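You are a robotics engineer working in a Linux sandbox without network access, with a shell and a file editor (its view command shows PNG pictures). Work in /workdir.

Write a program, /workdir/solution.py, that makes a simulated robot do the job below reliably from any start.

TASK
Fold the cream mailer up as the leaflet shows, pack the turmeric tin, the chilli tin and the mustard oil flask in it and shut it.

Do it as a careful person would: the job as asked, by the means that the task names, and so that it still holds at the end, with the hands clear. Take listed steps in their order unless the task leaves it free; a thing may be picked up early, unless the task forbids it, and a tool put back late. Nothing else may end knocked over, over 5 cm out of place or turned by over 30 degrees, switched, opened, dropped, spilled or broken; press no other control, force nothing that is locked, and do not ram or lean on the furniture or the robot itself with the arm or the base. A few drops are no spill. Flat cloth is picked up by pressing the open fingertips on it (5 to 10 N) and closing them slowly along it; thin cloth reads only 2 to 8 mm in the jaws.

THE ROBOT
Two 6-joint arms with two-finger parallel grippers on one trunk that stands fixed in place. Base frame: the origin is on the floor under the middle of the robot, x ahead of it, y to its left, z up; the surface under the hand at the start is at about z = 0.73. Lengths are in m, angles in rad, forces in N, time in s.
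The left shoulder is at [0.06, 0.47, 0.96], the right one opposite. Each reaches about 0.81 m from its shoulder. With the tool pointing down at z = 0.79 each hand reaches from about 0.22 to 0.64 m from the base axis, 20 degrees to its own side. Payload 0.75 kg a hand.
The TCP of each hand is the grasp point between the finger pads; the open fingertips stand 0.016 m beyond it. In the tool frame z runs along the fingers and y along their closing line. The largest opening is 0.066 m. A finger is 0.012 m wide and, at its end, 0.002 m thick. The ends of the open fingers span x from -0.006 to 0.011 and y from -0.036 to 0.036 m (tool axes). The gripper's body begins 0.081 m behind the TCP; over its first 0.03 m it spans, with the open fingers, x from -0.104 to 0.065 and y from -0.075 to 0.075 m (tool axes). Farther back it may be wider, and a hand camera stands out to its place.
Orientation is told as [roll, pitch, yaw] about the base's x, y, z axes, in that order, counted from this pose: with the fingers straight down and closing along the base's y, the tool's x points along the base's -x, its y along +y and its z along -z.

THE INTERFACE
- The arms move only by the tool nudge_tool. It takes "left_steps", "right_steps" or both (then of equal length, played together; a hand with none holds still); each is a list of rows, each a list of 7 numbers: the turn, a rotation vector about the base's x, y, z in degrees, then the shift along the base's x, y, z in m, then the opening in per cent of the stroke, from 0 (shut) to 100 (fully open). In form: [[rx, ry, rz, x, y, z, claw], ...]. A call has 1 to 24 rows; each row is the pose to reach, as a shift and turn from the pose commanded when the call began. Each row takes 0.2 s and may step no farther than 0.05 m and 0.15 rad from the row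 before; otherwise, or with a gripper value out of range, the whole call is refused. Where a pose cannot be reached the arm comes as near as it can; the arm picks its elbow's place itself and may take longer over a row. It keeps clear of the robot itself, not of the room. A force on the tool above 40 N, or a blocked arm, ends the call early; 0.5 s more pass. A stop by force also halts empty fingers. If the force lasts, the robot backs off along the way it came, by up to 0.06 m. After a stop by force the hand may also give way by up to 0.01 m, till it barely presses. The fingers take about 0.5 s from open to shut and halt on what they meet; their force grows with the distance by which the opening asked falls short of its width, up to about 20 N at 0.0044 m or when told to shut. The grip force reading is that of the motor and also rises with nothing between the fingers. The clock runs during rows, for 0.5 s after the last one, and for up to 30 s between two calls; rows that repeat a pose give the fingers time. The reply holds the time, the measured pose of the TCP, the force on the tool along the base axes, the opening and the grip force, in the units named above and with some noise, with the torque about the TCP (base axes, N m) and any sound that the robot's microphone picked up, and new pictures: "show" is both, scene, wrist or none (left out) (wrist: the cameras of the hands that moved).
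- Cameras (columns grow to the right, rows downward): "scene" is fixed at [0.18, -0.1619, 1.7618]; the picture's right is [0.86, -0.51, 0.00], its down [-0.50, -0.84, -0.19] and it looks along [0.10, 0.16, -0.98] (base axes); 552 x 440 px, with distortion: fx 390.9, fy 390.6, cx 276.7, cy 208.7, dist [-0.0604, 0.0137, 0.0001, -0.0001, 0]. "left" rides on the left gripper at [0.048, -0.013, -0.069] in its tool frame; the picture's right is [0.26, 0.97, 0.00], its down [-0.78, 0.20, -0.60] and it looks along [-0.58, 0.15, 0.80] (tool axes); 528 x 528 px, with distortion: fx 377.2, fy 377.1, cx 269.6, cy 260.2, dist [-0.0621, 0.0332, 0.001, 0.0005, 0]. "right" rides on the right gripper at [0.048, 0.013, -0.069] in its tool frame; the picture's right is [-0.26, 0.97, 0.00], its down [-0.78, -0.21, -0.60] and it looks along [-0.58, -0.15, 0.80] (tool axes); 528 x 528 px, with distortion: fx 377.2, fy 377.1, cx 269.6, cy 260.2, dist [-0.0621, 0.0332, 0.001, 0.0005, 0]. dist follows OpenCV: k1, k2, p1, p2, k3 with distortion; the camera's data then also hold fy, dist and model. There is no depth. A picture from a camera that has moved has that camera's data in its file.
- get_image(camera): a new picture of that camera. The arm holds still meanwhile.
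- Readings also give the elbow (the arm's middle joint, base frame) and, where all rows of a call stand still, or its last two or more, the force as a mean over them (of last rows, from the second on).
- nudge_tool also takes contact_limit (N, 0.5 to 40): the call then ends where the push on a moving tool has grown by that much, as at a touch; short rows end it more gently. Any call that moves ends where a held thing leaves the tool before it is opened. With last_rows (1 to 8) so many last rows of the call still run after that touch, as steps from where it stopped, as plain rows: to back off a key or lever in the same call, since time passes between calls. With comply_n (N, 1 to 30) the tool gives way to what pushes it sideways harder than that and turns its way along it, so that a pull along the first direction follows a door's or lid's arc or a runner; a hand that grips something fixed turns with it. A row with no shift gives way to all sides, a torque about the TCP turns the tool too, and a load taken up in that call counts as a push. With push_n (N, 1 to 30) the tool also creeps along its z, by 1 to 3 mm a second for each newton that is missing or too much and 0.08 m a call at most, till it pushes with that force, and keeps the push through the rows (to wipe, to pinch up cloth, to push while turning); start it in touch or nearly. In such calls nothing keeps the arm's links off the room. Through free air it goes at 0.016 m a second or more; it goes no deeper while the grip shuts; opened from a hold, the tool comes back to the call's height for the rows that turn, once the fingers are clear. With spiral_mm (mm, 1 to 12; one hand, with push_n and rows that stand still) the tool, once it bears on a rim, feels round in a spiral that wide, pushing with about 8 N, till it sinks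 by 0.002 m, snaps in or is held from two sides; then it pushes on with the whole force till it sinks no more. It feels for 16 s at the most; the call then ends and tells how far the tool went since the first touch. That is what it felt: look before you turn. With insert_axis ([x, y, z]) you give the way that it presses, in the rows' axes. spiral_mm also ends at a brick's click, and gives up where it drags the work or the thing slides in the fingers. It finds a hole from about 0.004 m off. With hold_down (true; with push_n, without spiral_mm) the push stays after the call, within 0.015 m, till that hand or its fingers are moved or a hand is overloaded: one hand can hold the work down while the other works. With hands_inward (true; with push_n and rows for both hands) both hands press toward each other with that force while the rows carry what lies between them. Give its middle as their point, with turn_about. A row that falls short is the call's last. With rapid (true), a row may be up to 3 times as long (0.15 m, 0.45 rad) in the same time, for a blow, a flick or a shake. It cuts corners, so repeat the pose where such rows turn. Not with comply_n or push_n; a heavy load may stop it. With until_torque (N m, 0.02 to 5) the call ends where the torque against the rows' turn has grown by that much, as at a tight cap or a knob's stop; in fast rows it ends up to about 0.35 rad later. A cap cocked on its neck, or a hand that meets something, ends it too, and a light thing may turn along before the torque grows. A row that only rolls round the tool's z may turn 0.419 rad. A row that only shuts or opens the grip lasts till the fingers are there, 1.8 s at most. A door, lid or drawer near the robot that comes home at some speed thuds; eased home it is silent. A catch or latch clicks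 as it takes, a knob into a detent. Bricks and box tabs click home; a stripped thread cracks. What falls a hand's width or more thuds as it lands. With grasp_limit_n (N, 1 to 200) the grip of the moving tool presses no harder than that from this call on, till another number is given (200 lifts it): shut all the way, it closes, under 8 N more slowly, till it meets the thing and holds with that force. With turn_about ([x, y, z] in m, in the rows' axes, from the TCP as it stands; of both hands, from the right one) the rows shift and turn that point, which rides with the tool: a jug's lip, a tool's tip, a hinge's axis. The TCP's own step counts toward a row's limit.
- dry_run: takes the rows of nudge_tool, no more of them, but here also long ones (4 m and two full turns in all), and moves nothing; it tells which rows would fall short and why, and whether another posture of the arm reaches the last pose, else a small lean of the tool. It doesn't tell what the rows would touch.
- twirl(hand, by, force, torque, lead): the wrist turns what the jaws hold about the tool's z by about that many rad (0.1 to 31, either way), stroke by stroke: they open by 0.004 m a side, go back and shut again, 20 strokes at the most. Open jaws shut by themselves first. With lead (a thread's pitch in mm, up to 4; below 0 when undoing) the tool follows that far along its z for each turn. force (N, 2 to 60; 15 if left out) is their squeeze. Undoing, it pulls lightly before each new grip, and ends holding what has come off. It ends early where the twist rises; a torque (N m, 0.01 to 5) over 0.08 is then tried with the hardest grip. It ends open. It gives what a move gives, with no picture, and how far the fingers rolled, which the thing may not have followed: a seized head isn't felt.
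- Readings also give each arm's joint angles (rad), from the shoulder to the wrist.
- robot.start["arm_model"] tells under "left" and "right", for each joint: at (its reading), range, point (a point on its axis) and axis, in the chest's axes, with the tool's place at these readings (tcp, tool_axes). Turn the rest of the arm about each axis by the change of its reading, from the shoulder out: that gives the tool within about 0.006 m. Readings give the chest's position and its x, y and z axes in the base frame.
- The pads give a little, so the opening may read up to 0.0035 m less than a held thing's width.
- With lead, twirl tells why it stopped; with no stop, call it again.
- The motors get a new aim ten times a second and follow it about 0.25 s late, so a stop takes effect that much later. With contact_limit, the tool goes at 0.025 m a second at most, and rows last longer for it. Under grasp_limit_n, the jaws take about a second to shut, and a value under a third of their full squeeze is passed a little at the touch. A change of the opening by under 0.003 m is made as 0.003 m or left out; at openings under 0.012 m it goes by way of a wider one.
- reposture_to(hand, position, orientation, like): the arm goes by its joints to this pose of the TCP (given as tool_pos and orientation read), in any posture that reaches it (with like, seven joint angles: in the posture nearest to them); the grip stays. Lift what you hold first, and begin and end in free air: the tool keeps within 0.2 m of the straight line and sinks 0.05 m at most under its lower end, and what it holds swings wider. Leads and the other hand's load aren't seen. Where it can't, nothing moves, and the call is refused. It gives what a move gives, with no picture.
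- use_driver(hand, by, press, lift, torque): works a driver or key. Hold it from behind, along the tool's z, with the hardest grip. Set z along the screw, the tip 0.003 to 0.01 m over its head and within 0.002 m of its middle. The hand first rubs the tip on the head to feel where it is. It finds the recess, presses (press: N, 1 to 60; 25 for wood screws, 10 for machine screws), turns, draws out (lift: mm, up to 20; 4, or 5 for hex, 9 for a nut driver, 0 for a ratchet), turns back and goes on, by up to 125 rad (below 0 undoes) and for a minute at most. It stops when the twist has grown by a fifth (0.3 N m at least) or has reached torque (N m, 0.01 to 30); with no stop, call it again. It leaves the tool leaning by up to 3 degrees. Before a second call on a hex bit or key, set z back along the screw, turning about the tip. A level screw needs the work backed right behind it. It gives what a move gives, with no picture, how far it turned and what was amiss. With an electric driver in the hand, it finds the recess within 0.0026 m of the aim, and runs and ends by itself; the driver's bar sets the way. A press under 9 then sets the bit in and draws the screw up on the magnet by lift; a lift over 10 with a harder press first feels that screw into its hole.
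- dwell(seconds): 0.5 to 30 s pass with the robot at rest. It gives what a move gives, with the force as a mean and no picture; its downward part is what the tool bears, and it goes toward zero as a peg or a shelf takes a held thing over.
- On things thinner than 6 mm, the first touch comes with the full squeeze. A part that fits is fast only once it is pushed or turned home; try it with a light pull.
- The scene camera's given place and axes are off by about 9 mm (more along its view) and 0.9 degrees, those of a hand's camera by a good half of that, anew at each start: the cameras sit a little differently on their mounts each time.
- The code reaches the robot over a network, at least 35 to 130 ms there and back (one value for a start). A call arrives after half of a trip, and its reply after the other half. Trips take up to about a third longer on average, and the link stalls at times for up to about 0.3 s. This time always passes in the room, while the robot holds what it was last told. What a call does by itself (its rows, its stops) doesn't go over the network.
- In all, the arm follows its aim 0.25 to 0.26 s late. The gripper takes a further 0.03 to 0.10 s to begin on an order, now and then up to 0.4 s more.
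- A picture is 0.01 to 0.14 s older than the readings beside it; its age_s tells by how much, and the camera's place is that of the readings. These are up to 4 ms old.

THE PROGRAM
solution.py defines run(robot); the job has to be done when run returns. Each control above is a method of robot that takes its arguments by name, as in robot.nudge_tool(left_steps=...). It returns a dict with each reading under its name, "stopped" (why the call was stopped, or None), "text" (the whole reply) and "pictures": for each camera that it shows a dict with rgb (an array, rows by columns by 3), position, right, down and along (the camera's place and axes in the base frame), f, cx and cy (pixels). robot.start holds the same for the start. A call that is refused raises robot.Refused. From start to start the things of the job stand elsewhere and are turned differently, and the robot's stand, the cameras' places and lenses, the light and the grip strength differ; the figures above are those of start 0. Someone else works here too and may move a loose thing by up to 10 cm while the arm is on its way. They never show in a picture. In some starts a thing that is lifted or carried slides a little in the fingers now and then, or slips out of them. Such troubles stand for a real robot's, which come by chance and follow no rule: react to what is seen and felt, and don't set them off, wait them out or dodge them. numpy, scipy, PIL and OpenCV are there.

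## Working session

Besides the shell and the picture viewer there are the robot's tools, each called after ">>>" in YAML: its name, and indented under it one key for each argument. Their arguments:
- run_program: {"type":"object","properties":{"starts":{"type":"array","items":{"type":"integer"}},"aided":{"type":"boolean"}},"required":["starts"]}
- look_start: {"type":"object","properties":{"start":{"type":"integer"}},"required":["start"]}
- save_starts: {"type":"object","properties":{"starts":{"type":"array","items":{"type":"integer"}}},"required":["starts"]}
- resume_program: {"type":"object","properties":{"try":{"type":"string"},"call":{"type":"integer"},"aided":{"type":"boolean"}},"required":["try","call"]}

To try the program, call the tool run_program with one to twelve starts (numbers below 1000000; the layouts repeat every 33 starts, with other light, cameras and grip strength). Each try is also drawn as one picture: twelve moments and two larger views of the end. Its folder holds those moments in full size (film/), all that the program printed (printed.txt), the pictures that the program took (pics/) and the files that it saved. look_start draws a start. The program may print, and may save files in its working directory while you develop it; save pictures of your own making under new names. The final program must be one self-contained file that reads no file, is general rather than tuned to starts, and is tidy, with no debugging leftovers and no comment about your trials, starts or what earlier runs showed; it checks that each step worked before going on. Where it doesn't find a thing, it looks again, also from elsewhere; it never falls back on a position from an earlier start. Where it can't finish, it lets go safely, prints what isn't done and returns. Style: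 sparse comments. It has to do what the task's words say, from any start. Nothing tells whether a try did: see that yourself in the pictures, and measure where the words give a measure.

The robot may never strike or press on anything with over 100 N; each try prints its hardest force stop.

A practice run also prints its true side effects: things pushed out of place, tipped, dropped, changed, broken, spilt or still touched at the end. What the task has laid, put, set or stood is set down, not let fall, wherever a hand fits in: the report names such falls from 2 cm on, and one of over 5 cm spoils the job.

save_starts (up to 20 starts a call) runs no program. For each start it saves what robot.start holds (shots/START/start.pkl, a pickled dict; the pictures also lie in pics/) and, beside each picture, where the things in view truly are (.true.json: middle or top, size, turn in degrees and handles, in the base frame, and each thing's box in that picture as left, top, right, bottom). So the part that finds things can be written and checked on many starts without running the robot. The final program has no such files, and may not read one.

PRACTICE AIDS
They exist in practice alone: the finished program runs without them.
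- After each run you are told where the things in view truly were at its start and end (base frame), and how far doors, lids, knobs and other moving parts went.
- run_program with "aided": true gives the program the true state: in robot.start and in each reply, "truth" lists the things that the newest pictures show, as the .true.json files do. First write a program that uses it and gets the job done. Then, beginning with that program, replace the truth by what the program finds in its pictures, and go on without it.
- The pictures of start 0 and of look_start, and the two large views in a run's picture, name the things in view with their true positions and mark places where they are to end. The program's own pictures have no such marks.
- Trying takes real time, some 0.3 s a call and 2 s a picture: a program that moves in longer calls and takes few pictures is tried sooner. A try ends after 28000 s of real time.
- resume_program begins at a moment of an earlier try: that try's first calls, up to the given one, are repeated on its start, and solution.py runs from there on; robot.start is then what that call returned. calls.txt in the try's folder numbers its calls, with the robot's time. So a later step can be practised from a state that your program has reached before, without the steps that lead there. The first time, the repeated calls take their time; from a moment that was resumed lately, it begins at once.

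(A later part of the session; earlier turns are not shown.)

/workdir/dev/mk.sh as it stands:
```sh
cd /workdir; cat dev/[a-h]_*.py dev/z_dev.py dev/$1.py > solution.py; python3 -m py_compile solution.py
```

```bash
cd /workdir; cat dev/f_steps.py
```

```text
# ---------------------------------------------------------------- folding

UP = vec(0, 0, 1)
WORK = vec(335, -20, 0)
REST = (0, 170, 198), (7, -60, 90)
Rim = namedtuple('Rim', 'hinge way radius slant finger lift')


class Folder:
    def __init__(self, bot, box):
        self.bot, self.box, self.pose = bot, box, box.pose

    def go(self, speed=150, settle=0, **paths):
        """Swing each hand to the first pose of its path, and go on straight through the others."""
        paths = {h: p if isinstance(p, list) else [p] for h, p in paths.items()}
        self.bot.move(speed, settle, **{h: self.bot.swing(h, p[0]) + p[1:] for h, p in paths.items()})

    def rest(self):
        poses = {h: self.pose(h, *REST, STROKE) for h in HANDS}
        self.go(settle=1, **poses)
        for h in HANDS:
            if not self.bot.arms[h].anchored:
                self.bot.anchor(h, poses[h])

    def holder(self, hand, x, y, slant, press):
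        """Poses of the shut fingertips over, and on, the place where they hold the blank down."""
        def held(above=0, brace=(0, 0, 0)):
            return self.pose(hand, (x, y, 2 + above), slant, push=(0, 0, 0) if above else vec(*brace) - press * UP)
        return held

    def on_rim(self, hand, rim, fold, lip=0, out=0, push=0, down=0, lift=0):
        """An open finger's inner face against a flap's free edge, its tip lip below that edge."""
        along, across = rim.way * cos(fold) + UP * sin(fold), UP * cos(fold) - rim.way * sin(fold)
        return self.pose(hand, rim.hinge + along * rim.radius + rim.way * out - UP * lip, rim.slant, STROKE, rim.finger,
                         lift * across - push * along - down * UP)

    def bite(self, hand, rim, held, push, lip, top, rest=0):
        """Raise a flap from the angle at which it rests, by friction on its edge."""
        bot, other = self.bot, OTHER[hand]
        least = 60 * lip / rim.radius
        start, down = ((rest, lip), 0) if rest > least + 2 else ((0, 0), 3)

        def edge(*args, **more):
            return self.on_rim(hand, rim, *args, **more)

        def braced(force):
            return held(0, .7 * force * rim.way * [1, -1, 1])

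        bot.move(80, **{hand: [edge(start[0], -6, 7), edge(*start, 6, down=down)], other: held()})
        ramp = np.linspace(0, push, 2 + int(push / 3))
        bot.move(30, 1, **{hand: [edge(*start, push=f, down=down) for f in ramp], other: [braced(f) for f in ramp]})
        folds = np.linspace(max(least, start[0]), top, 2 + int(top / 14))
        easing = push * np.clip((62 - folds) / 25, 0, 1)
        bot.move(60 + rim.radius / 2, **{hand: [edge(a, lip - 1, push=f, lift=rim.lift) for a, f in zip(folds, easing)],
                                         other: [braced(f) for f in easing]})

    def let_go(self, hand, rim, held, fold):
        """Draw the finger off the raised edge, and round it down to the board."""
        path = [self.on_rim(hand, rim, a, 0, 13, lift=rim.lift) for a in np.linspace(fold - 3, 8, 3)]
        self.bot.move(130, **{hand: path, OTHER[hand]: held()})

    def shift_blank(self, target):
        """Slide the flat blank under two fingertips."""
        held = {h: self.holder(h, 15, 112, (0, -30, 90), 8) for h in HANDS}
        self.go(**{h: [held[h](60), held[h](12)] for h in HANDS})
        self.bot.move(60, 1, **{h: held[h]() for h in HANDS})
        x, y = 7 * unit((target - self.box.place)[:2])
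        self.box.place = target.copy()
        self.bot.move(30, 2, **{h: held[h](0, (x, y * SIDE[h], 0)) for h in HANDS})
        self.bot.move(100, **{h: [held[h](10), held[h](80)] for h in HANDS})

    def fold_front(self, hand):
        bot, other = self.bot, OTHER[hand]
        rim = Rim(vec(-51, 20, 0), vec(-1, 0, 0), 52.1, (2, 0, 90), 1, 3)
        held = self.holder(other, 25, 30, (0, -36, 90), 20)

        def face(fold, gap, push=0):
            across = vec(sin(fold), 0, cos(fold))
            return self.pose(hand, vec(-51 - 42 * cos(fold), 42, 1 + 42 * sin(fold)) - across, rim.slant, gap, 1, push * across)

        rest = min(self.box.folds['front'], 75)
        self.go(**{hand: self.on_rim(hand, rim, rest, -45, 7), other: [held(60), held(12)]})
        if rest < 8:
            self.bite(hand, rim, held, 9, 0, 33)
            self.let_go(hand, rim, held, 33)
        self.bite(hand, rim, held, 6.5 if rest < 30 else 2, 8, 75, rest)
        arc = (92, 50), (110, 40), (125, 30), (138, 30), (148, 30)
        bot.move(70, **{hand: [face(a, gap, 4) for a, gap in arc], other: [held(0, (-3.5 * sin(a), 0, -3)) for a, _ in arc]})
        bot.wait(10)
        bot.move(100, **{hand: [face(a, 30) for a in (125, 100, 75)] + [self.pose(hand, (-66, 42, 85), rim.slant, 30, 1)],
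                         other: [held()] * 3 + [held(40)]})

    def about(self, pose, hinge, axis, angle):
        o, R = self.box.point(*hinge), turn(rz(self.box.place[2]) @ axis * angle)
        return pose._replace(p=o + R @ (pose.p - o), R=R @ pose.R)

    def on_flap(self, hand):
        return self.holder(hand, -12, 154, (0, -31, 90), 18)

    def crease_back(self, hand):
        """Crease the back wall by tilting the base up by the front wall. Laid flat again, the base keeps the lid raised."""
        bot, other, front = self.bot, OTHER[hand], self.box.folds['front']
        on_wall, on_flap = self.holder(other, 86, 78, (-11, -30, 55), 12), self.on_flap(other)

        def grip(gap, back=0):
            tip = vec(-51 - 30 * cos(front), 48 + back, 31 + back)
            return self.about(self.pose(hand, tip, (0, -36, 90), gap), (tip[0], 0, 31), vec(0, 1, 0), front - 90)

        def tilted(angle):
            return self.about(grip(0), (51, 0, 1), vec(0, 1, 0), angle)

        self.go(**{hand: [grip(30, 60), grip(30, 25), grip(30)]})
        bot.move(40, 1, **{hand: grip(0)})
        if self.box.place[0] > WORK[0]:
            self.box.place = vec(WORK[0], self.box.place[1], 0)
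            bot.move(60, 1, **{hand: grip(0)})
        self.go(**{other: [on_wall(70), on_wall(10), on_wall()]})
        bot.move(130, **{hand: [tilted(a) for a in np.linspace(0, 60, 5)[1:]]})
        bot.wait(3)
        bot.move(150, **{hand: [tilted(a) for a in (45, 30, 15, 0, 0, 0)],
                         other: [on_wall(), on_wall(20), on_wall(60), on_flap(65), on_flap(8), on_flap()]})
        bot.move(150, **{hand: [grip(30), grip(30), grip(30, 60)]})

    def fold_back(self, hand):
        """Take the raised lid by its wing, get behind it and fold the back wall well over."""
        bot, other = self.bot, OTHER[hand]
        on_flap = self.on_flap(other)

        def behind(fold, r, y, back, push=0):
            across = vec(-sin(fold), 0, cos(fold))
            return self.pose(hand, vec(51 + r * cos(fold), y, 1 + r * sin(fold)) - 2 * across, (-back, -22, 90), push=push * across)

        if self.box.folds['back'] < 15:
            self.crease_back(hand)
        else:
            self.go(**{other: [on_flap(80), on_flap(30), on_flap()]})
        side = (-19, -34, 105)
        self.go(**{hand: [self.pose(hand, (60, 165, 95), (-10, -30, 100)), self.pose(hand, (186, 150, 70), side),
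                          self.pose(hand, (185, 91, 20), side)]})
        bot.move(100, **{hand: [self.pose(hand, tip, (-20, lean, spin)) for *tip, lean, spin in (
            (178, 97, 35, -32, 105), (160, 100, 68, -28, 105), (134, 100, 93, -26, 105), (103, 98, 110, -24, 100),
            (67, 95, 119, -22, 95))]})
        arc = [(94, 128, 90, 20), (101, 128, 50, 20), (108, 122, 0, 18), (118, 100, -35, 18), (128, 62, -45, 18), (136, 45, -45, 14)]
        bot.move(130, **{hand: [behind(*a) for a in arc]})
        bot.move(50, **{hand: behind(147, 42, -45, 10, 4)})
        bot.wait(10)
        bot.move(150, **{hand: [behind(*a) for a in arc[:2:-1]] + [behind(85, 130, 20, 22), behind(83, 215, 40, 15)]})
        bot.move(150, **{hand: self.pose(hand, (30, 140, 225), (0, -25, 90)), other: on_flap(60)})

    def on_base(self, hand):
        return self.holder(hand, -28, 41, (0, -14, 90), 11)

    def hold_base(self, hand):
        held = self.on_base(hand)
        return [held(110), held(50), held(10), held()]

    def fold_ear(self, hand, wall):
        """Push an ear round its crease and squeeze it against its wall, from where it springs back to square."""
        if wall == 'back':
            way, pitch, spin, z, clear, wall_x = 1, 0, -90, 32, vec(0, 55, 45), 54
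            arc = (61, 121, 64, 48), (32, 114, 64, 48), (21, 91, 64, 51), (26, 74, 64, 57), (32, 66, 58, 59), (46, 66, 9, 59)
        else:
            way, pitch, spin, z, clear, wall_x = -1, 3, 90, 27, vec(0, 10, 50), 52.5
            arc = (61, 120, 30, 12), (38, 118, 40, 12), (21, 97, 52, 12), (21, 76, 52, 12), (26, 62, 46, 12), (38.5, 58, 14, 12)

        def behind(x, y, gap, tilt, away=0):
            return self.pose(hand, vec(way * x, y, z) + away * clear, (pitch, -tilt, spin), gap, -1)

        start, end = (arc[0][0] + 17, *arc[0][1:]), (22, 108, 40, arc[0][3])
        return ([behind(*start, 1), behind(*start)], [behind(*a) for a in arc],
                [behind(x, y, wall_x - x, tilt) for x, y, _, tilt in arc[:1:-1]] + [behind(*end), behind(*end, 1)])

    def fold_ears(self, hand, walls):
        bot, other = self.bot, OTHER[hand]
        holding = {other: self.hold_base(other)}
        for wall in walls:
            to, on, off = self.fold_ear(hand, wall)
            turning = [self.pose(hand, (10, 170, 130), (0, -25, -90), 64)] if wall == 'back' else []
            self.go(170, **{hand: turning + to}, **holding)
            holding = {}
            bot.move(90, **{hand: on})
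            bot.wait(2)
            bot.move(120, **{hand: off})
        self.go(200, **{hand: self.pose(hand, (0, 170, 140), (0, -25, -90 if wall == 'back' else 90), STROKE),
                        other: self.on_base(other)(110)})

    def raise_side(self, hand):
        bot, other = self.bot, OTHER[hand]
        out, up = self.box.side_edge(hand)
        rest = np.arctan2(up, out) / D
        rim = Rim(vec(-24, 91, 0), vec(0, 1, 0), np.hypot(out, up), (0, -2, -180), -1, 1)
        held = self.on_base(other)
        self.go(200, **{hand: [self.on_rim(hand, rim, rest, lip, 7) for lip in (up - 110, -40)], other: self.hold_base(other)})
        if rest < 5:
            self.bite(hand, rim, held, 5, 6, 28)
            self.let_go(hand, rim, held, 28)
        self.bite(hand, rim, held, 2.5, 11, 74, rest)

        def outer(y, z, gap):
            return self.pose(hand, (-24, y, z), rim.slant, gap, -1)

        def on_crease(fold):
            return outer(92.5 + 52 * cos(fold), 52 * sin(fold) - 1, 4)

        bot.move(90, **{hand: [outer(121, 72, 22), outer(119, 47, 17)]})
        bot.move(40, 1, **{hand: on_crease(65)})
        bot.move(70, **{hand: [on_crease(a) for a in (45, 25, 8)]})
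        bot.move(110, **{hand: [on_crease(25), on_crease(42), outer(152, 60, 30), outer(160, 110, 40)]})
        bot.move(150, **{hand: outer(190, 150, STROKE), other: held(110)})

    def roll_side(self, hand):
        bot, other = self.bot, OTHER[hand]

        def inner(y, z, gap=STROKE, lean=-8, push=0):
            return self.pose(hand, (-22, y, z), (0, lean, -180), gap, 1, (0, 0, -push))

        bot.heard = ''
        self.go(200, **{hand: [inner(186, 115), inner(184, 55)], other: self.hold_base(other)})
        bot.move(110, **{hand: [inner(145, 60), inner(110, 72), inner(90, 78)]})
        bot.move(80, **{hand: [inner(72, 76), inner(56, 66), inner(47, 54, 60), inner(46, 40, 49, -7, 2)]})
        bot.move(60, **{hand: [inner(52, 25, 41, -4, 3), inner(61, 14, 32, -2, 3)]})
        bot.move(40, 1, **{hand: inner(68, 8, 25, 0, 2)})
        bot.move(30, 2, **{hand: inner(88.5, 8, 0, 0)})
        for push in (18, 24, 27, 30, 30, 30):
            if 'click' not in bot.heard:
                bot.move(30, 4, **{hand: inner(88.5, 7, 0, 0, push)})
        bot.move(60, **{hand: [inner(88.5, 8, 0, 0), inner(76, 9, 25, 0), inner(76, 9, 25, 0)]})
        bot.move(150, **{hand: inner(76, 110, 25, 0), other: self.on_base(other)(110)})
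```

```bash
cd /workdir; cat dev/g_lid.py dev/h_main.py
```

```text
# ---------------------------------------------------------------- packing and shutting

LID = vec(52, 0, 53)
ACROSS = vec(0, 1, 0)
HOVER = 80


def hand_balls(hand, pose):
    """Balls (x, y, z, radius) that fill the hand; the first two are the fingertips."""
    balls = [(3.5, f * (pose.gap / 2 + y), z, r) for y, z, r in ((1, 12, 5), (4, -3, 10), (8, -22, 16), (12, -48, 23)) for f in (1, -1)]
    balls += [(0, y, -82, 27) for y in (-52, -20, 20, 52)] + [(46, -13 * SIDE[hand], -78, 22), (-85, 0, -112, 30), (-50, 0, -118, 22)]
    balls = np.array(balls + [(0, 0, z, 40) for z in (-125, -165, -205)])
    return np.c_[pose.p + balls[:, :3] @ pose.R.T, balls[:, 3]]


def item_balls(item, spot):
    ends = (-15, 15) if item is FLASK else (0,)
    return np.array([(*(spot.centre + along * vec(cos(spot.yaw), sin(spot.yaw))), BOARD_Z + 10, 22) for along in ends])


class Room:
    """What a hand has to keep clear of: the mailer, the other items, the robot's stand and the leaflet."""

    def __init__(self, box, spots, back):
        shape = Shape(box)
        middles = (shape.corners.min(1) + shape.corners.max(1))[EDGE_PANEL] / 2
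        card = np.r_[shape.points[::2], (shape.points + middles)[::3] / 2]
        self.balls = np.vstack([np.c_[card, np.ones(len(card))], *(item_balls(*found) for found in spots.items())])
        self.back = back

    def clearance(self, balls):
        x, z, r = balls[:, 0], balls[:, 2], balls[:, 3]
        apart = np.linalg.norm(balls[:, None, :3] - self.balls[:, :3], axis=2) - self.balls[:, 3]
        stand = np.hypot(np.maximum(x - 180, 0), np.maximum(z - 830, 0))
        leaflet = (self.back - x) * sin(61) + (z - BOARD_Z) * cos(61)
        return (np.minimum(apart.min(1), np.minimum(stand, leaflet)) - r).min()


Grasp = namedtuple('Grasp', 'azimuth tilt via lift')


class Packer(Folder):
    def over(self, point, azimuth, tilt, gap, above=0):
        return at(vec(*point[:2], BOARD_Z + 10 + above), lean(azimuth, tilt, azimuth + 180), gap)

    def route(self, item, spot, grasp, gap, above):
        """Poses from over the item to beside the mailer, while the hand turns square to that."""
        side = SIDE[item.hand]
        points = np.array([spot.centre, *(self.box.point(x, y * side, 0)[:2] for x, y in (*grasp.via, (-15, 225)))])
        reached = np.cumsum(np.r_[0, np.linalg.norm(np.diff(points, axis=0), axis=1) + 1])
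        count = 2 + int(max(reached[-1] / 30, abs(grasp.azimuth) / 15))
        return [self.over([np.interp(u * reached[-1], reached, p) for p in points.T], grasp.azimuth * (1 - u) + self.box.place[2] * u,
                          grasp.tilt * (1 - u) + np.clip(grasp.tilt, 12, 18) * u, gap, above) for u in np.linspace(0, 1, count)]

    def plan(self, item, spot, room):
        """The grasp and the route that leave most room, with little turn and lean of the hand."""
        hand, side, arm = item.hand, SIDE[item.hand], self.bot.arms[item.hand]

        def room_for(poses):
            if any(arm.solve(p.p + 6 * unit(p.p - shoulder(hand)), p.R) is None for p in poses):
                return -1000
            return min(room.clearance(hand_balls(hand, p)) for p in poses)

        bearing = np.arctan2(*(spot.centre - shoulder(hand)[:2])[::-1]) / D
        turns = (side * (spot.yaw - bearing)) % 180 + vec(0, 180) if item is FLASK else np.arange(15, 200, 15)
        options = []
        for azimuth, tilt in itertools.product(bearing + side * turns, (12, 18, 24, 30, 4, -4, -12)):
            free = room_for([self.over(spot.centre, azimuth, tilt, STROKE, above) for above in (0, 30, HOVER)])
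            options.append((min(free, 14) - abs(tilt - 12) / 3 - abs(azimuth) / 40, azimuth, tilt))
        x = self.box.local(hand, vec(*spot.centre, 0))[0]
        plans = []
        for merit, azimuth, tilt in sorted(options)[-5:]:
            for via, lift in itertools.product(((), ((x, 260),), ((x, 300), (0, 300))), (35, 70)):
                grasp = Grasp(azimuth, tilt, via, lift)
                free = min(room_for(self.route(item, spot, grasp, STROKE, HOVER)), room_for(self.route(item, spot, grasp, item.width, lift)))
                plans.append((merit + min(free, 20) - len(via) - lift / 20, grasp))
        merit, grasp = max(plans, key=lambda p: p[0])
        if merit < -20:
            raise Trouble(f'there is no room to take the {item.name}')
        return grasp

    def slot(self, item, tilt, gap, above=0, push=0):
        low = 2 + 10 + item.width / 2 * abs(sin(item.roll))
        pose = self.pose(item.hand, (0, item.slot, low + above), (tilt, 0, -180), gap, push=(0, 0, -push))
        return self.about(pose, (0, item.slot * SIDE[item.hand], low + above), vec(1, 0, 0), item.roll * SIDE[item.hand])

    def take(self, item, spot, room):
        """Go down on the item, looking at it on the way, and shut the fingers on it."""
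        bot, hand = self.bot, item.hand
        grasp = self.plan(item, spot, room)
        self.go(**{hand: self.route(item, spot, grasp, STROKE, HOVER)[::-1]})
        for above in (HOVER, 35):
            bot.move(80, 1, **{hand: self.over(spot.centre, grasp.azimuth, grasp.tilt, STROKE, above)})
            seen = find_items(bot.look(hand), np.c_[spot.centre - 150, spot.centre + 150]).get(item)
            turned = 0 if seen is None else (seen.yaw - spot.yaw + 90) % 180 - 90
            if seen is None or np.linalg.norm(seen.centre - spot.centre) > 15 or abs(turned) > 12:
                bot.move(120, **{hand: self.route(item, spot, grasp, STROKE, HOVER)})
                raise Trouble(f'the {item.name} is not where it was')
            spot, grasp = seen, grasp._replace(azimuth=grasp.azimuth + turned)
        bot.move(50, 1, **{hand: [self.over(spot.centre, grasp.azimuth, grasp.tilt, STROKE, above) for above in (30, 0)]})
        bot.move(50, 2, **{hand: self.over(spot.centre, grasp.azimuth, grasp.tilt, 0)})
        if abs(bot.arms[hand].gap - item.width + 1.5) > 4:
            bot.move(50, 1, **{hand: self.over(spot.centre, grasp.azimuth, grasp.tilt, STROKE)})
            bot.move(120, **{hand: self.route(item, spot, grasp, STROKE, HOVER)})
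            raise Trouble(f'the {item.name} is not in the fingers')
        return spot, grasp

    def set_down(self, item, spot, room, target):
        """Take the item and set it down at the target, which is also turned as that says."""
        bot, hand = self.bot, item.hand
        spot, grasp = self.take(item, spot, room)

        def there(gap, above=0):
            return self.over(target.centre, target.yaw, grasp.tilt, gap, above)

        bot.move(70, holding=True, **{hand: self.over(spot.centre, grasp.azimuth, grasp.tilt, 0, 45)})
        bot.move(90, holding=True, **{hand: bot.swing(hand, there(0, 45))})
        bot.move(50, 2, holding=True, **{hand: [there(0, 8), there(0)._replace(push=-3 * UP)]})
        bot.move(40, 2, **{hand: there(STROKE)})
        bot.move(100, **{hand: there(STROKE, HOVER)})

    def pack(self, item, spot, room):
        bot, hand = self.bot, item.hand
        spot, grasp = self.take(item, spot, room)
        tilt = np.clip(grasp.tilt, 12, 18)
        beside = self.pose(hand, (-15, 160, 76), (tilt, 0, -180))
        bot.move(90, holding=True, **{hand: self.route(item, spot, grasp, 0, grasp.lift) + [beside, self.slot(item, tilt, 0, 62)]})
        bot.move(50, 2, holding=True, **{hand: [self.slot(item, tilt, 0, 10), self.slot(item, tilt, 0, 0, 3)]})
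        gap = item.width + 5
        bot.move(40, 2, **{hand: self.slot(item, tilt, gap)})
        bot.move(100, **{hand: [self.slot(item, tilt, gap, 90), self.pose(hand, (-25, 190, 150), (tilt, -10, -180), gap)]})

    def on_side(self, hand):
        """Poses that bring both open fingertips down on a side wall."""
        return [self.pose(hand, (-23, 86 + above / 2, 55 + above), (0, -46, 90), 38, push=(0, 0, 0 if above else -15))
                for above in (70, 12, 0)]

    def on_front(self, hand, gap, above=0, push=0):
        """Astride the front wall; the open hand stands forward, clear of the tuck flap."""
        return self.pose(hand, (-51.4 - max(gap / 2 - 6, 0), 10 + .3 * above, 24 + above), (0, -17, 90), gap, push=(0, 0, -push))

    def hold_front(self, hand, push=10):
        self.go(**{hand: [self.on_front(hand, STROKE, above) for above in (110, 45, 0)]})
        self.bot.move(50, 1, **{hand: [self.on_front(hand, gap) for gap in (12, 0, 0)] + [self.on_front(hand, 0, push=push)]})

    def leave_front(self, hand):
        self.bot.move(60, **{hand: [self.on_front(hand, gap) for gap in (0, 14, 14, STROKE)]})
        self.bot.move(150, **{hand: self.on_front(hand, STROKE, 110)})

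    def move_tray(self, hand, target):
        """Slide the mailer by its front wall."""
        self.hold_front(hand, 0)
        self.box.place = target.copy()
        self.bot.move(50, 2, **{hand: self.on_front(hand, 0)})
        self.leave_front(hand)

    def with_lid(self, pose):
        """A pose that is meant for the upright lid, carried along with the lid if that leans."""
        lid = self.box.folds['lid']
        return self.about(pose, LID, ACROSS, -lid) if lid > 6 else pose

    def fold_tuck(self, hand):
        """Pinch the tuck flap from the side and roll it over."""
        bot, other = self.bot, OTHER[hand]

        def grip(fold, gap, back=0):
            pose = self.pose(hand, LID + (0, 52 + back, 118 + .58 * back), (0, -60, 90), gap)
            return self.with_lid(self.about(pose, LID + 100 * UP, ACROSS, -fold))

        rest = max(self.box.folds['tuck'], 0)
        self.go(**{hand: [grip(0, 40, 90), grip(rest, 40, 70), grip(rest, 40)], other: self.on_side(other)})
        bot.move(40, 1, **{hand: grip(rest, 0)})
        bot.move(100, **{hand: [grip(a, 0) for a in np.linspace(rest, 130, 10)[1:]]})
        bot.wait(6)
        bot.move(120, **{hand: [grip(a, 0) for a in (110, 90, 76)] + [grip(76, 30)] * 2 + [grip(76, 30, 70)]})
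        self.go(200, **{hand: [grip(40, 30, 90), grip(0, 30, 90)], other: self.on_side(other)[::-1]})

    def fold_wing(self, hand):
        bot, other = self.bot, OTHER[hand]

        def behind(x, y, gap, push=(0, 0), away=0):
            return self.with_lid(self.pose(hand, vec(x, y, 95) + away * vec(0, 55, 35), (0, -59, -90), gap, -1, (*push, 0)))

        arc = ((62, 113, 64), (33, 112, 64, (-2, -1)), (17, 99, 64, (-1.5, -2.5)), (17, 81, 64, (0, -3)), (23, 68, 64, (0, -2)),
               (33, 61, 58), (46, 61, 9))
        self.hold_front(other)
        self.go(200, **{hand: [behind(75, 113, 64, away=1), behind(75, 113, 64)]})
        bot.move(60, **{hand: [behind(*a) for a in arc]})
        bot.wait(2)
        bot.move(120, **{hand: [behind(x, y, 55 - x) for x, y in ((33, 61), (27, 69), (22, 86))]
                         + [behind(22, 103, 40), behind(22, 103, 40, away=1)]})
        self.leave_front(other)

    def on_lid(self, hand, fold, r, tilt, gap=STROKE, above=0, push=0):
        """The rear fingertip on the lid, r from its crease."""
        tip = LID + ry(-fold) @ vec(1 + above, 20, r)
        return self.pose(hand, tip, (tilt, -10, -90), gap, 1, (0, 0, -push))

    def astride(self, hand, fold, tuck):
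        """One fingertip on the lid and the other on the tuck flap, which they hold at its angle."""
        line = ry(-fold) @ (vec(1, 0, 68) - vec(0, 0, 100) - ry(-tuck) @ vec(1, 0, 28))
        return self.on_lid(hand, fold, 68, np.arctan2(line[2], line[0]) / D, np.linalg.norm(line))

    def shut(self, hand):
        bot, other = self.bot, OTHER[hand]
        rest = np.clip(self.box.folds['lid'], 0, 46)
        arc = [(rest, 76)] + [(a, r) for a, r in ((12, 76), (24, 76), (36, 74), (46, 71)) if a > rest]
        start = self.on_lid(hand, rest, 76, 0, above=7)
        self.go(**{hand: [start._replace(p=start.p + 104 * UP), start], other: self.on_side(other)})
        bot.move(50, **{hand: [self.on_lid(hand, a, r, 0) for a, r in arc]})
        bot.move(100, **{other: self.on_side(other)[::-1]})
        bot.move(50, **{hand: self.on_lid(hand, 54, 68, 0)})
        bot.move(40, 1, **{hand: [self.astride(hand, *a) for a in ((54, 75), (55, 95), (56, 112))]})
        bot.move(40, 1, **{hand: [self.astride(hand, *a) for a in ((62, 112), (69, 110))]})
        bot.move(60, **{hand: [self.on_lid(hand, 71, 68, 14, 50), self.on_lid(hand, 74, 68, 0)]})
        bot.move(40, 2, **{hand: [self.on_lid(hand, 82, 68, 0), self.on_lid(hand, 90, 68, 0, push=5)]})
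        bot.move(40, 3, **{hand: self.on_lid(hand, 90, 68, 0, push=14)})
        bot.move(80, **{hand: [self.on_lid(hand, 90, 68, 0), self.on_lid(hand, 90, 68, 0, above=90)]})


# ---------------------------------------------------------------- the job

Step = namedtuple('Step', 'name action hoped')
TRIES = 5


class Job(Packer):
    """Looks at the mailer, does the first step that is still open, and looks again."""

    def __init__(self, bot, box, board):
        super().__init__(bot, box)
        self.board, self.home = board, vec(WORK[0], box.place[1], 0)
        self.bounds = (180, box.place[0] + 290), (box.place[1] - 520, box.place[1] + 520)
        self.spots, self.clicked, self.tries = {}, set(), Counter()

    def note_items(self, views):
        for view in views:
            self.spots.update(find_items(view, self.bounds))

    def survey(self, hoped):
        for _ in range(3):
            self.rest()
            views, before = [self.bot.look(camera) for camera in (*HANDS, 'scene')], self.box.place
            share = fit_box(views, self.board, self.box, hoped)
            if share > .8 and np.linalg.norm((self.box.place - before) * [1, 1, 3]) < 25:
                break
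        else:
            raise Trouble('the mailer is not seen clearly')
        for hand in HANDS:
            wall = dict.fromkeys((f'{hand} {part}' for part in ('outer', 'top', 'inner', 'front ear', 'back ear')), 89.7)
            outer, rolled = self.box.side_folds(hand)
            if outer > 80 and rolled > 155 and (hand in self.clicked or self.tries[f'roll the {hand} side'] >= 3):
                self.box.folds.update(wall)
                self.box.locked.update(wall)
        self.note_items(views[::-1])

    def packed(self, item):
        return item in self.spots and (np.abs(self.box.local('left', vec(*self.spots[item].centre, 0))[:2]) < [32, 66]).all()

    def search(self, item):
        """Look for the item from one place after another."""
        bot = self.bot
        for hand in (item.hand, OTHER[item.hand]):
            for x, y, azimuth in ((60, 300, 0), (180, 260, -20), (0, 400, 20), (-40, 230, -20)):
                if item in self.spots:
                    return
                side = SIDE[hand]
                pose = looking_at(bot.arms[hand], self.box.point(x, y * side, 0), lean(azimuth * side, 35, azimuth * side), 330)
                if bot.arms[hand].solve(pose.p, pose.R) is not None:
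                    self.go(settle=1, **{hand: pose})
                    self.note_items([bot.look('scene'), bot.look(hand)])
            self.rest()
        if item not in self.spots:
            raise Trouble(f'the {item.name} was not found')

    def room(self):
        return Room(self.box, self.spots, self.bounds[0][1])

    def fetch(self, item):
        self.search(item)
        if not self.packed(item):
            self.pack(item, self.spots.pop(item), self.room())

    def margin(self, item, spot):
        """How far the item lies from where the mailer will be folded and packed."""
        y = self.home[1]
        low, high = vec(WORK[0] - 55, min(y - 213, WORK[1] - 160)), vec(WORK[0] + 95, max(y + 213, WORK[1] + 160))
        balls = item_balls(item, spot)
        return (np.linalg.norm(balls[:, :2] - np.clip(balls[:, :2], low, high), axis=1) - balls[:, 3]).min()

    def set_aside(self, item):
        spot, side = self.spots.pop(item), SIDE[item.hand]
        room = self.room()

        def merit(target):
            apart = room.clearance(item_balls(item, target))
            return min(self.margin(item, target), 35) + min(apart, 60) - np.linalg.norm(target.centre - spot.centre) / 20

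        targets = [Spot(vec(x, self.home[1] + y * side), 20 * side, 0) for x in range(360, 461, 25) for y in range(260, 341, 20)]
        self.set_down(item, spot, room, max(targets, key=merit))

    def roll(self, hand):
        self.roll_side(hand)
        if 'click' in self.bot.heard:
            self.clicked.add(hand)

    def astray(self, target, slack):
        return np.linalg.norm((self.box.place - target) * [1, 1, 4]) > slack

    def forming_step(self):
        box, folds = self.box, self.box.folds
        loose = [hand for hand in ('right', 'left') if f'{hand} outer' not in box.locked]
        eared = max(folds[f'{hand} {wall} ear'] for hand in HANDS for wall in ('front', 'back')) > 45
        if not loose:
            return None
        if folds['front'] < 8:
            for item in ITEMS:
                if item not in self.spots:
                    return Step(f'find the {item.name}', lambda: self.search(item), {})
                if self.margin(item, self.spots[item]) < 0:
                    return Step(f'set the {item.name} aside', lambda: self.set_aside(item), {})
            if box.place[0] < WORK[0] - 7 or self.astray(self.home + [30, 0, 0], 50):
                return Step('shift the blank', lambda: self.shift_blank(self.home), {})
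        if folds['front'] < 78 and not eared:
            return Step('fold the front wall', lambda: self.fold_front('right'), {'front': 87})
        if self.astray(self.home, 30 if folds['back'] > 15 else 80):
            return Step('move the mailer back', lambda: self.move_tray('right', self.home), {})
        if folds['back'] < 74 and not eared:
            return Step('fold the back wall', lambda: self.fold_back('right'), {'back': 85})
        for hand in loose:
            walls = [wall for wall in ('front', 'back') if folds[f'{hand} {wall} ear'] < 68]
            if walls and folds[f'{hand} outer'] < 15:
                return Step(f'fold the {hand} ears', lambda: self.fold_ears(hand, walls), {f'{hand} {wall} ear': 90 for wall in walls})
        for hand in loose[::-1]:
            out, up = box.side_edge(hand)
            if out > 60 and up < 60:
                return Step(f'raise the {hand} side', lambda: self.raise_side(hand), {f'{hand} outer': 27, f'{hand} top': 38})
        hand = loose[0]
        return Step(f'roll the {hand} side', lambda: self.roll(hand), {f'{hand} {part}': 90 for part in ('outer', 'top', 'inner')})

    def closing_step(self):
        folds = self.box.folds
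        if folds['lid'] > 85:
            return None
        if self.astray(WORK, 24) and folds['lid'] < 30:
            return Step('move the tray', lambda: self.move_tray('right', WORK), {})
        if folds['lid'] < 30:
            for item in ITEMS:
                if not self.packed(item):
                    return Step(f'pack the {item.name}', lambda: self.fetch(item), {})
            if folds['tuck'] < 58:
                return Step('fold the tuck flap', lambda: self.fold_tuck('right'), {'tuck': 76})
            for hand in ('right', 'left'):
                if folds[f'{hand} wing'] < 83:
                    return Step(f'fold the {hand} wing', lambda: self.fold_wing(hand), {f'{hand} wing': 93})
        return Step('shut the lid', lambda: self.shut('left'), {'lid': 90, 'tuck': 89})

    def withdraw(self):
        """Open the hands where they are, and raise them."""
        bot = self.bot
        for rise, speed in ((0, 60), (110, 60)):
            poses = {h: bot.aimed(h) for h in HANDS}
            try:
                bot.move(speed, 2, **{h: Pose(p.p + UP * min(rise, max(BOARD_Z + 230 - p.p[2], 0)), p.R,
                                              min(STROKE, bot.arms[h].gap + 12)) for h, p in poses.items()})
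            except Trouble as trouble:
                print(trouble)

    def attempt(self, step):
        self.tries[step.name] += 1
        if self.tries[step.name] > TRIES:
            raise Trouble(f'could not {step.name}')
        try:
            step.action()
        except Trouble as trouble:
            print(f'{step.name}: {trouble}')
            self.withdraw()
        self.survey(step.hoped)

    def work(self):
        while step := self.forming_step() or self.closing_step():
            self.attempt(step)


def run(robot):
    bot = Robot(robot)
    try:
        place, view = calibrate(bot)
        job = Job(bot, Box(place), find_board(view, place))
        job.note_items([view])
        job.survey({})
        job.work()
        print('The mailer is folded, packed and shut.')
    except Trouble as trouble:
        print(f'Not done: {trouble}.')
```

```bash
cd /workdir; cat dev/z_dev.py dev/full.py dev/e10.py dev/sm.sh
```

```text
# ================================================================ development only
import pickle, os, sys, time, traceback
np.set_printoptions(precision=2, suppress=True, linewidth=170)
class Proxy:
    def __init__(s, robot): s._r = robot; s.start = robot.start; s.Refused = robot.Refused; s.n = 0; s.truth = {}; s.log = []
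    def __getattr__(s, name):
        f = getattr(s._r, name)
        def call(**kw):
            r = f(**kw); s.n += 1
            for t in r.get('truth') or []: s.truth[t['name'].replace('cream mailer ', '')] = dict(t, n=s.n)
            odd = [l for l in r['text'].split('\n') if not re.match(r'(left_|right_|chest|t:|left joints|right joints|taken)', l)]
            if odd: print('  NOTE', s.n, name, odd)
            return r
        return call
def angles(bot, cams=('scene',), tag=''):
    p = bot.robot; n0 = p.n
    for c in cams: snap(bot, c)
    T = {k: v for k, v in p.truth.items() if v['n'] > n0}
    short = lambda k: ''.join(w[0] for w in k.split()).upper()
    print(tag, f'[{p.n}]', 'box', *([T['cream mailer'][k] for k in ('centre', 'yaw', 'tilt')] if 'cream mailer' in T else []), {short(k): v['now'] for k, v in sorted(T.items()) if 'now' in v and abs(v['now']) > .5})
def snap(bot, cam):
    return bot.look(cam)
_look = Robot.look
def _logged_look(self, camera):
    v = _look(self, camera)
    if isinstance(self.robot, Proxy):
        os.makedirs('views', exist_ok=True)
        pickle.dump(dict(cam=camera, rgb=v.rgb, K=v.K, dist=v.dist, pose=v.pose, hands={h: (*a.pose(), a.gap) for h, a in self.arms.items()}, q={h: a.q for h, a in self.arms.items()},
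                         truth={k: t for k, t in self.robot.truth.items() if t['n'] == self.robot.n}), open(f'views/{self.robot.n:03d}_{camera}.pkl', 'wb'))
    return v
Robot.look = _logged_look
def checkpoint(bot, name, **extra):
    r = bot.robot; bot.robot = None; rep = bot.reply; bot.reply = None
    state = {k: v for k, v in bot.__dict__.items() if k != 'arms'}; state['arms'] = {h: dict(a.__dict__, command=tuple(a.command[:2])) for h, a in bot.arms.items()}
    pickle.dump((state, extra, r.n), open(f'ck_{name}.pkl', 'wb')); bot.robot = r; bot.reply = rep
    print('checkpoint', name, 'at call', r.n)
def restore(robot, path):
    state, extra, n = pickle.load(open(path, 'rb'))
    bot = Robot.__new__(Robot); bot.__dict__.update(state); bot.robot = Proxy(robot); bot.robot.n = n; bot.reply = robot.start
    for h, d in list(bot.arms.items()):
        a = Arm.__new__(Arm); a.__dict__.update(dict(goal=d.get('aim'), push=np.zeros(3), finger=0, load=np.zeros(6), anchored=True)); a.__dict__.update(d); bot.arms[h] = a; a.command = Pose(*a.command[:2], a.claw)
    return bot, extra
def tip(bot, h, f=0):
    a = bot.arms[h]; p, R = a.pose(); return p + R @ tip_point(a.gap, f)
_take = Robot.take
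def _logged_take(self, reply):
    _take(self, reply)
    with open('joints.pkl', 'ab') as f:
        pickle.dump({h: (a.q, None if a.command is None else inverse(h, *a.command[:2]), a.goal, a.force, reply[h + '_ft_torque'], a.gap, reply[h + '_grip_force']) for h, a in self.arms.items()}, f)
Robot.take = _logged_take
def where(bot, box, h, f=0): return box.local(h, tip(bot, h, f * SIDE[h])).round(1)
def true_box(bot, cams=('scene',)):
    angles(bot, cams); t = bot.robot.truth['cream mailer']; return vec(1000 * t['centre'][0], 1000 * t['centre'][1], (t['yaw'] + 180) % 180 - 90)
TRACE = dict(cams=None, box=None)
def _trace(bot, what):
    if TRACE['cams'] is None: return
    box = TRACE['box']; fr = sys._getframe(2)
    if fr.f_code.co_name == 'go': fr = fr.f_back
    print(f"{fr.f_code.co_name[:10]} t{bot.reply['t']:.0f}", *[f"{h[0].upper()} {box.local(h, tip(bot, h, round(a.finger))).round(0).astype(int).tolist()} g{a.gap:.0f} F{a.force.round(0).astype(int).tolist()}".replace(', ', ',') for h, a in bot.arms.items()], end=' ')
    angles(bot, TRACE['cams']) if TRACE['cams'] and fr.f_code.co_name != 'rest' else print(f'[{bot.robot.n}]')
_move, _wait = Robot.move, Robot.wait
def _m(self, *a, **k):
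    try: _move(self, *a, **k)
    finally: _trace(self, 'move')
def _w(self, *a, **k): _wait(self, *a, **k); _trace(self, 'wait')
Robot.move, Robot.wait = _m, _w
SHORT = {'front': 'FW', 'back': 'BW', 'lid': 'L', 'tuck': 'TF', 'base': 'base'}
for _h in HANDS:
    for _a, _b in dict(FE='front ear', BE='back ear', OW='outer', WT='top', IW='inner', LW='wing').items(): SHORT[_h + ' ' + _b] = _h[0].upper() + _a
def compare(job):
    p = job.bot.robot; T = {k: v for k, v in p.truth.items() if v['n'] > p.n - 3}
    tr = {''.join(w[0] for w in k.split()).upper(): v['now'] for k, v in T.items() if 'now' in v}
    t = T.get('cream mailer'); out = [f"SEEN[{p.n}] t{job.bot.reply['t']:.0f}", '%.0f,%.0f,%.1f' % tuple(job.box.place)]
    if t: out.append('(%.0f,%.0f,%.0f,tilt%s)' % (1000 * t['centre'][0], 1000 * t['centre'][1], (t['yaw'] + 180) % 180 - 90, t['tilt']))
    for k, v in job.box.folds.items():
        w = tr.get(SHORT[k])
        if k not in job.box.locked and (abs(v) > 3 or (w and abs(w) > 2)) or (w and abs(w - v) > 3): out.append(f"{SHORT[k]}{v:.0f}" + (f"/{w:.0f}" if w is not None else ''))
    for it in ITEMS:
        sp, t = job.spots.get(it), T.get(it.name)
        loc = lambda c: '%.0f,%.0f' % tuple(job.box.local('left', vec(*c[:2], 0))[:2])
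        out.append(f"{it.name[0]}:" + (loc(sp.centre) if sp else '-') + (f"/{loc(1000 * vec(*t['centre']))}" + (f" TILT{t['tilt']}" if t['tilt'] else '') if t and (not sp or t['tilt'] or np.linalg.norm(sp.centre - 1000 * vec(*t['centre'][:2])) > 6) else ''))
    print(*out)
_survey, _attempt = Job.survey, Job.attempt
def _s(self, hoped):
    TRACE['box'] = self.box
    try: _survey(self, hoped)
    finally: compare(self)
    r = self.bot.robot; bot = self.bot
    state = {k: v for k, v in bot.__dict__.items() if k not in ('arms', 'robot', 'reply')}
    state['arms'] = {h: dict(a.__dict__, command=tuple(a.command[:2])) for h, a in bot.arms.items()}
    extra = dict(place=self.box.place, folds=self.box.folds, locked=self.box.locked, spots={it.name: tuple(sp) for it, sp in self.spots.items()},
                 job={k: v for k, v in self.__dict__.items() if k not in ('bot', 'box', 'pose', 'spots')})
    pickle.dump((state, extra, r.n), open(f'ck_{r.n}.pkl', 'wb'))
def _a(self, step):
    print('STEP', step.name); _attempt(self, step)
Job.survey, Job.attempt = _s, _a
def resume(robot, path, cams=()):
    bot, ex = restore(robot, '/workdir/runs/' + path); box = Box(ex['place']); box.folds.update(ex['folds']); box.locked = ex['locked']
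    job = Job(bot, box, ex['job'].get('board', BLANK[:4])); job.__dict__.update(ex['job']); job.spots = {it: Spot(*ex['spots'][it.name]) for it in ITEMS if it.name in ex['spots']}
    TRACE.update(cams=cams, box=box); return job
_run = run
def full(robot):
    TRACE.update(cams=(), box=Box((348, -20, 0)))
    _run(Proxy(robot))
def steps(job, n=99):
    try:
        while n and (step := job.forming_step() or job.closing_step()):
            job.attempt(step); n -= 1
    except Trouble as t: print('Not done:', t)
def run(robot):
    full(robot)
def run(robot):
    job = resume(robot, '052_start0/ck_248.pkl', ('scene', 'left'))
    mv = Robot.move
    def fine(self, speed=100., settle=0, holding=False, **paths):
        if len(paths) == 1 and isinstance(paths.get('right'), list) and len(paths['right']) == 6 and speed == 80:
            for p in paths['right']: mv(self, speed, right=p)
        else: mv(self, speed, settle, holding, **paths)
    Robot.move = fine
    job.fold_wing('right')
for n in "$@"; do for d in /workdir/runs/${n}_*; do echo "## $d"; grep -E "^(SEEN|STEP|Not done|The mailer|Traceback|calibration|[a-z ]+: [a-z])|Error|NOTE" $d/printed.txt | sed 's/^  NOTE/ N/' | cut -c1-${W:-200}; done; done
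```

```bash
cd /workdir; sh dev/mk.sh full; nproc
```

```text
2
```

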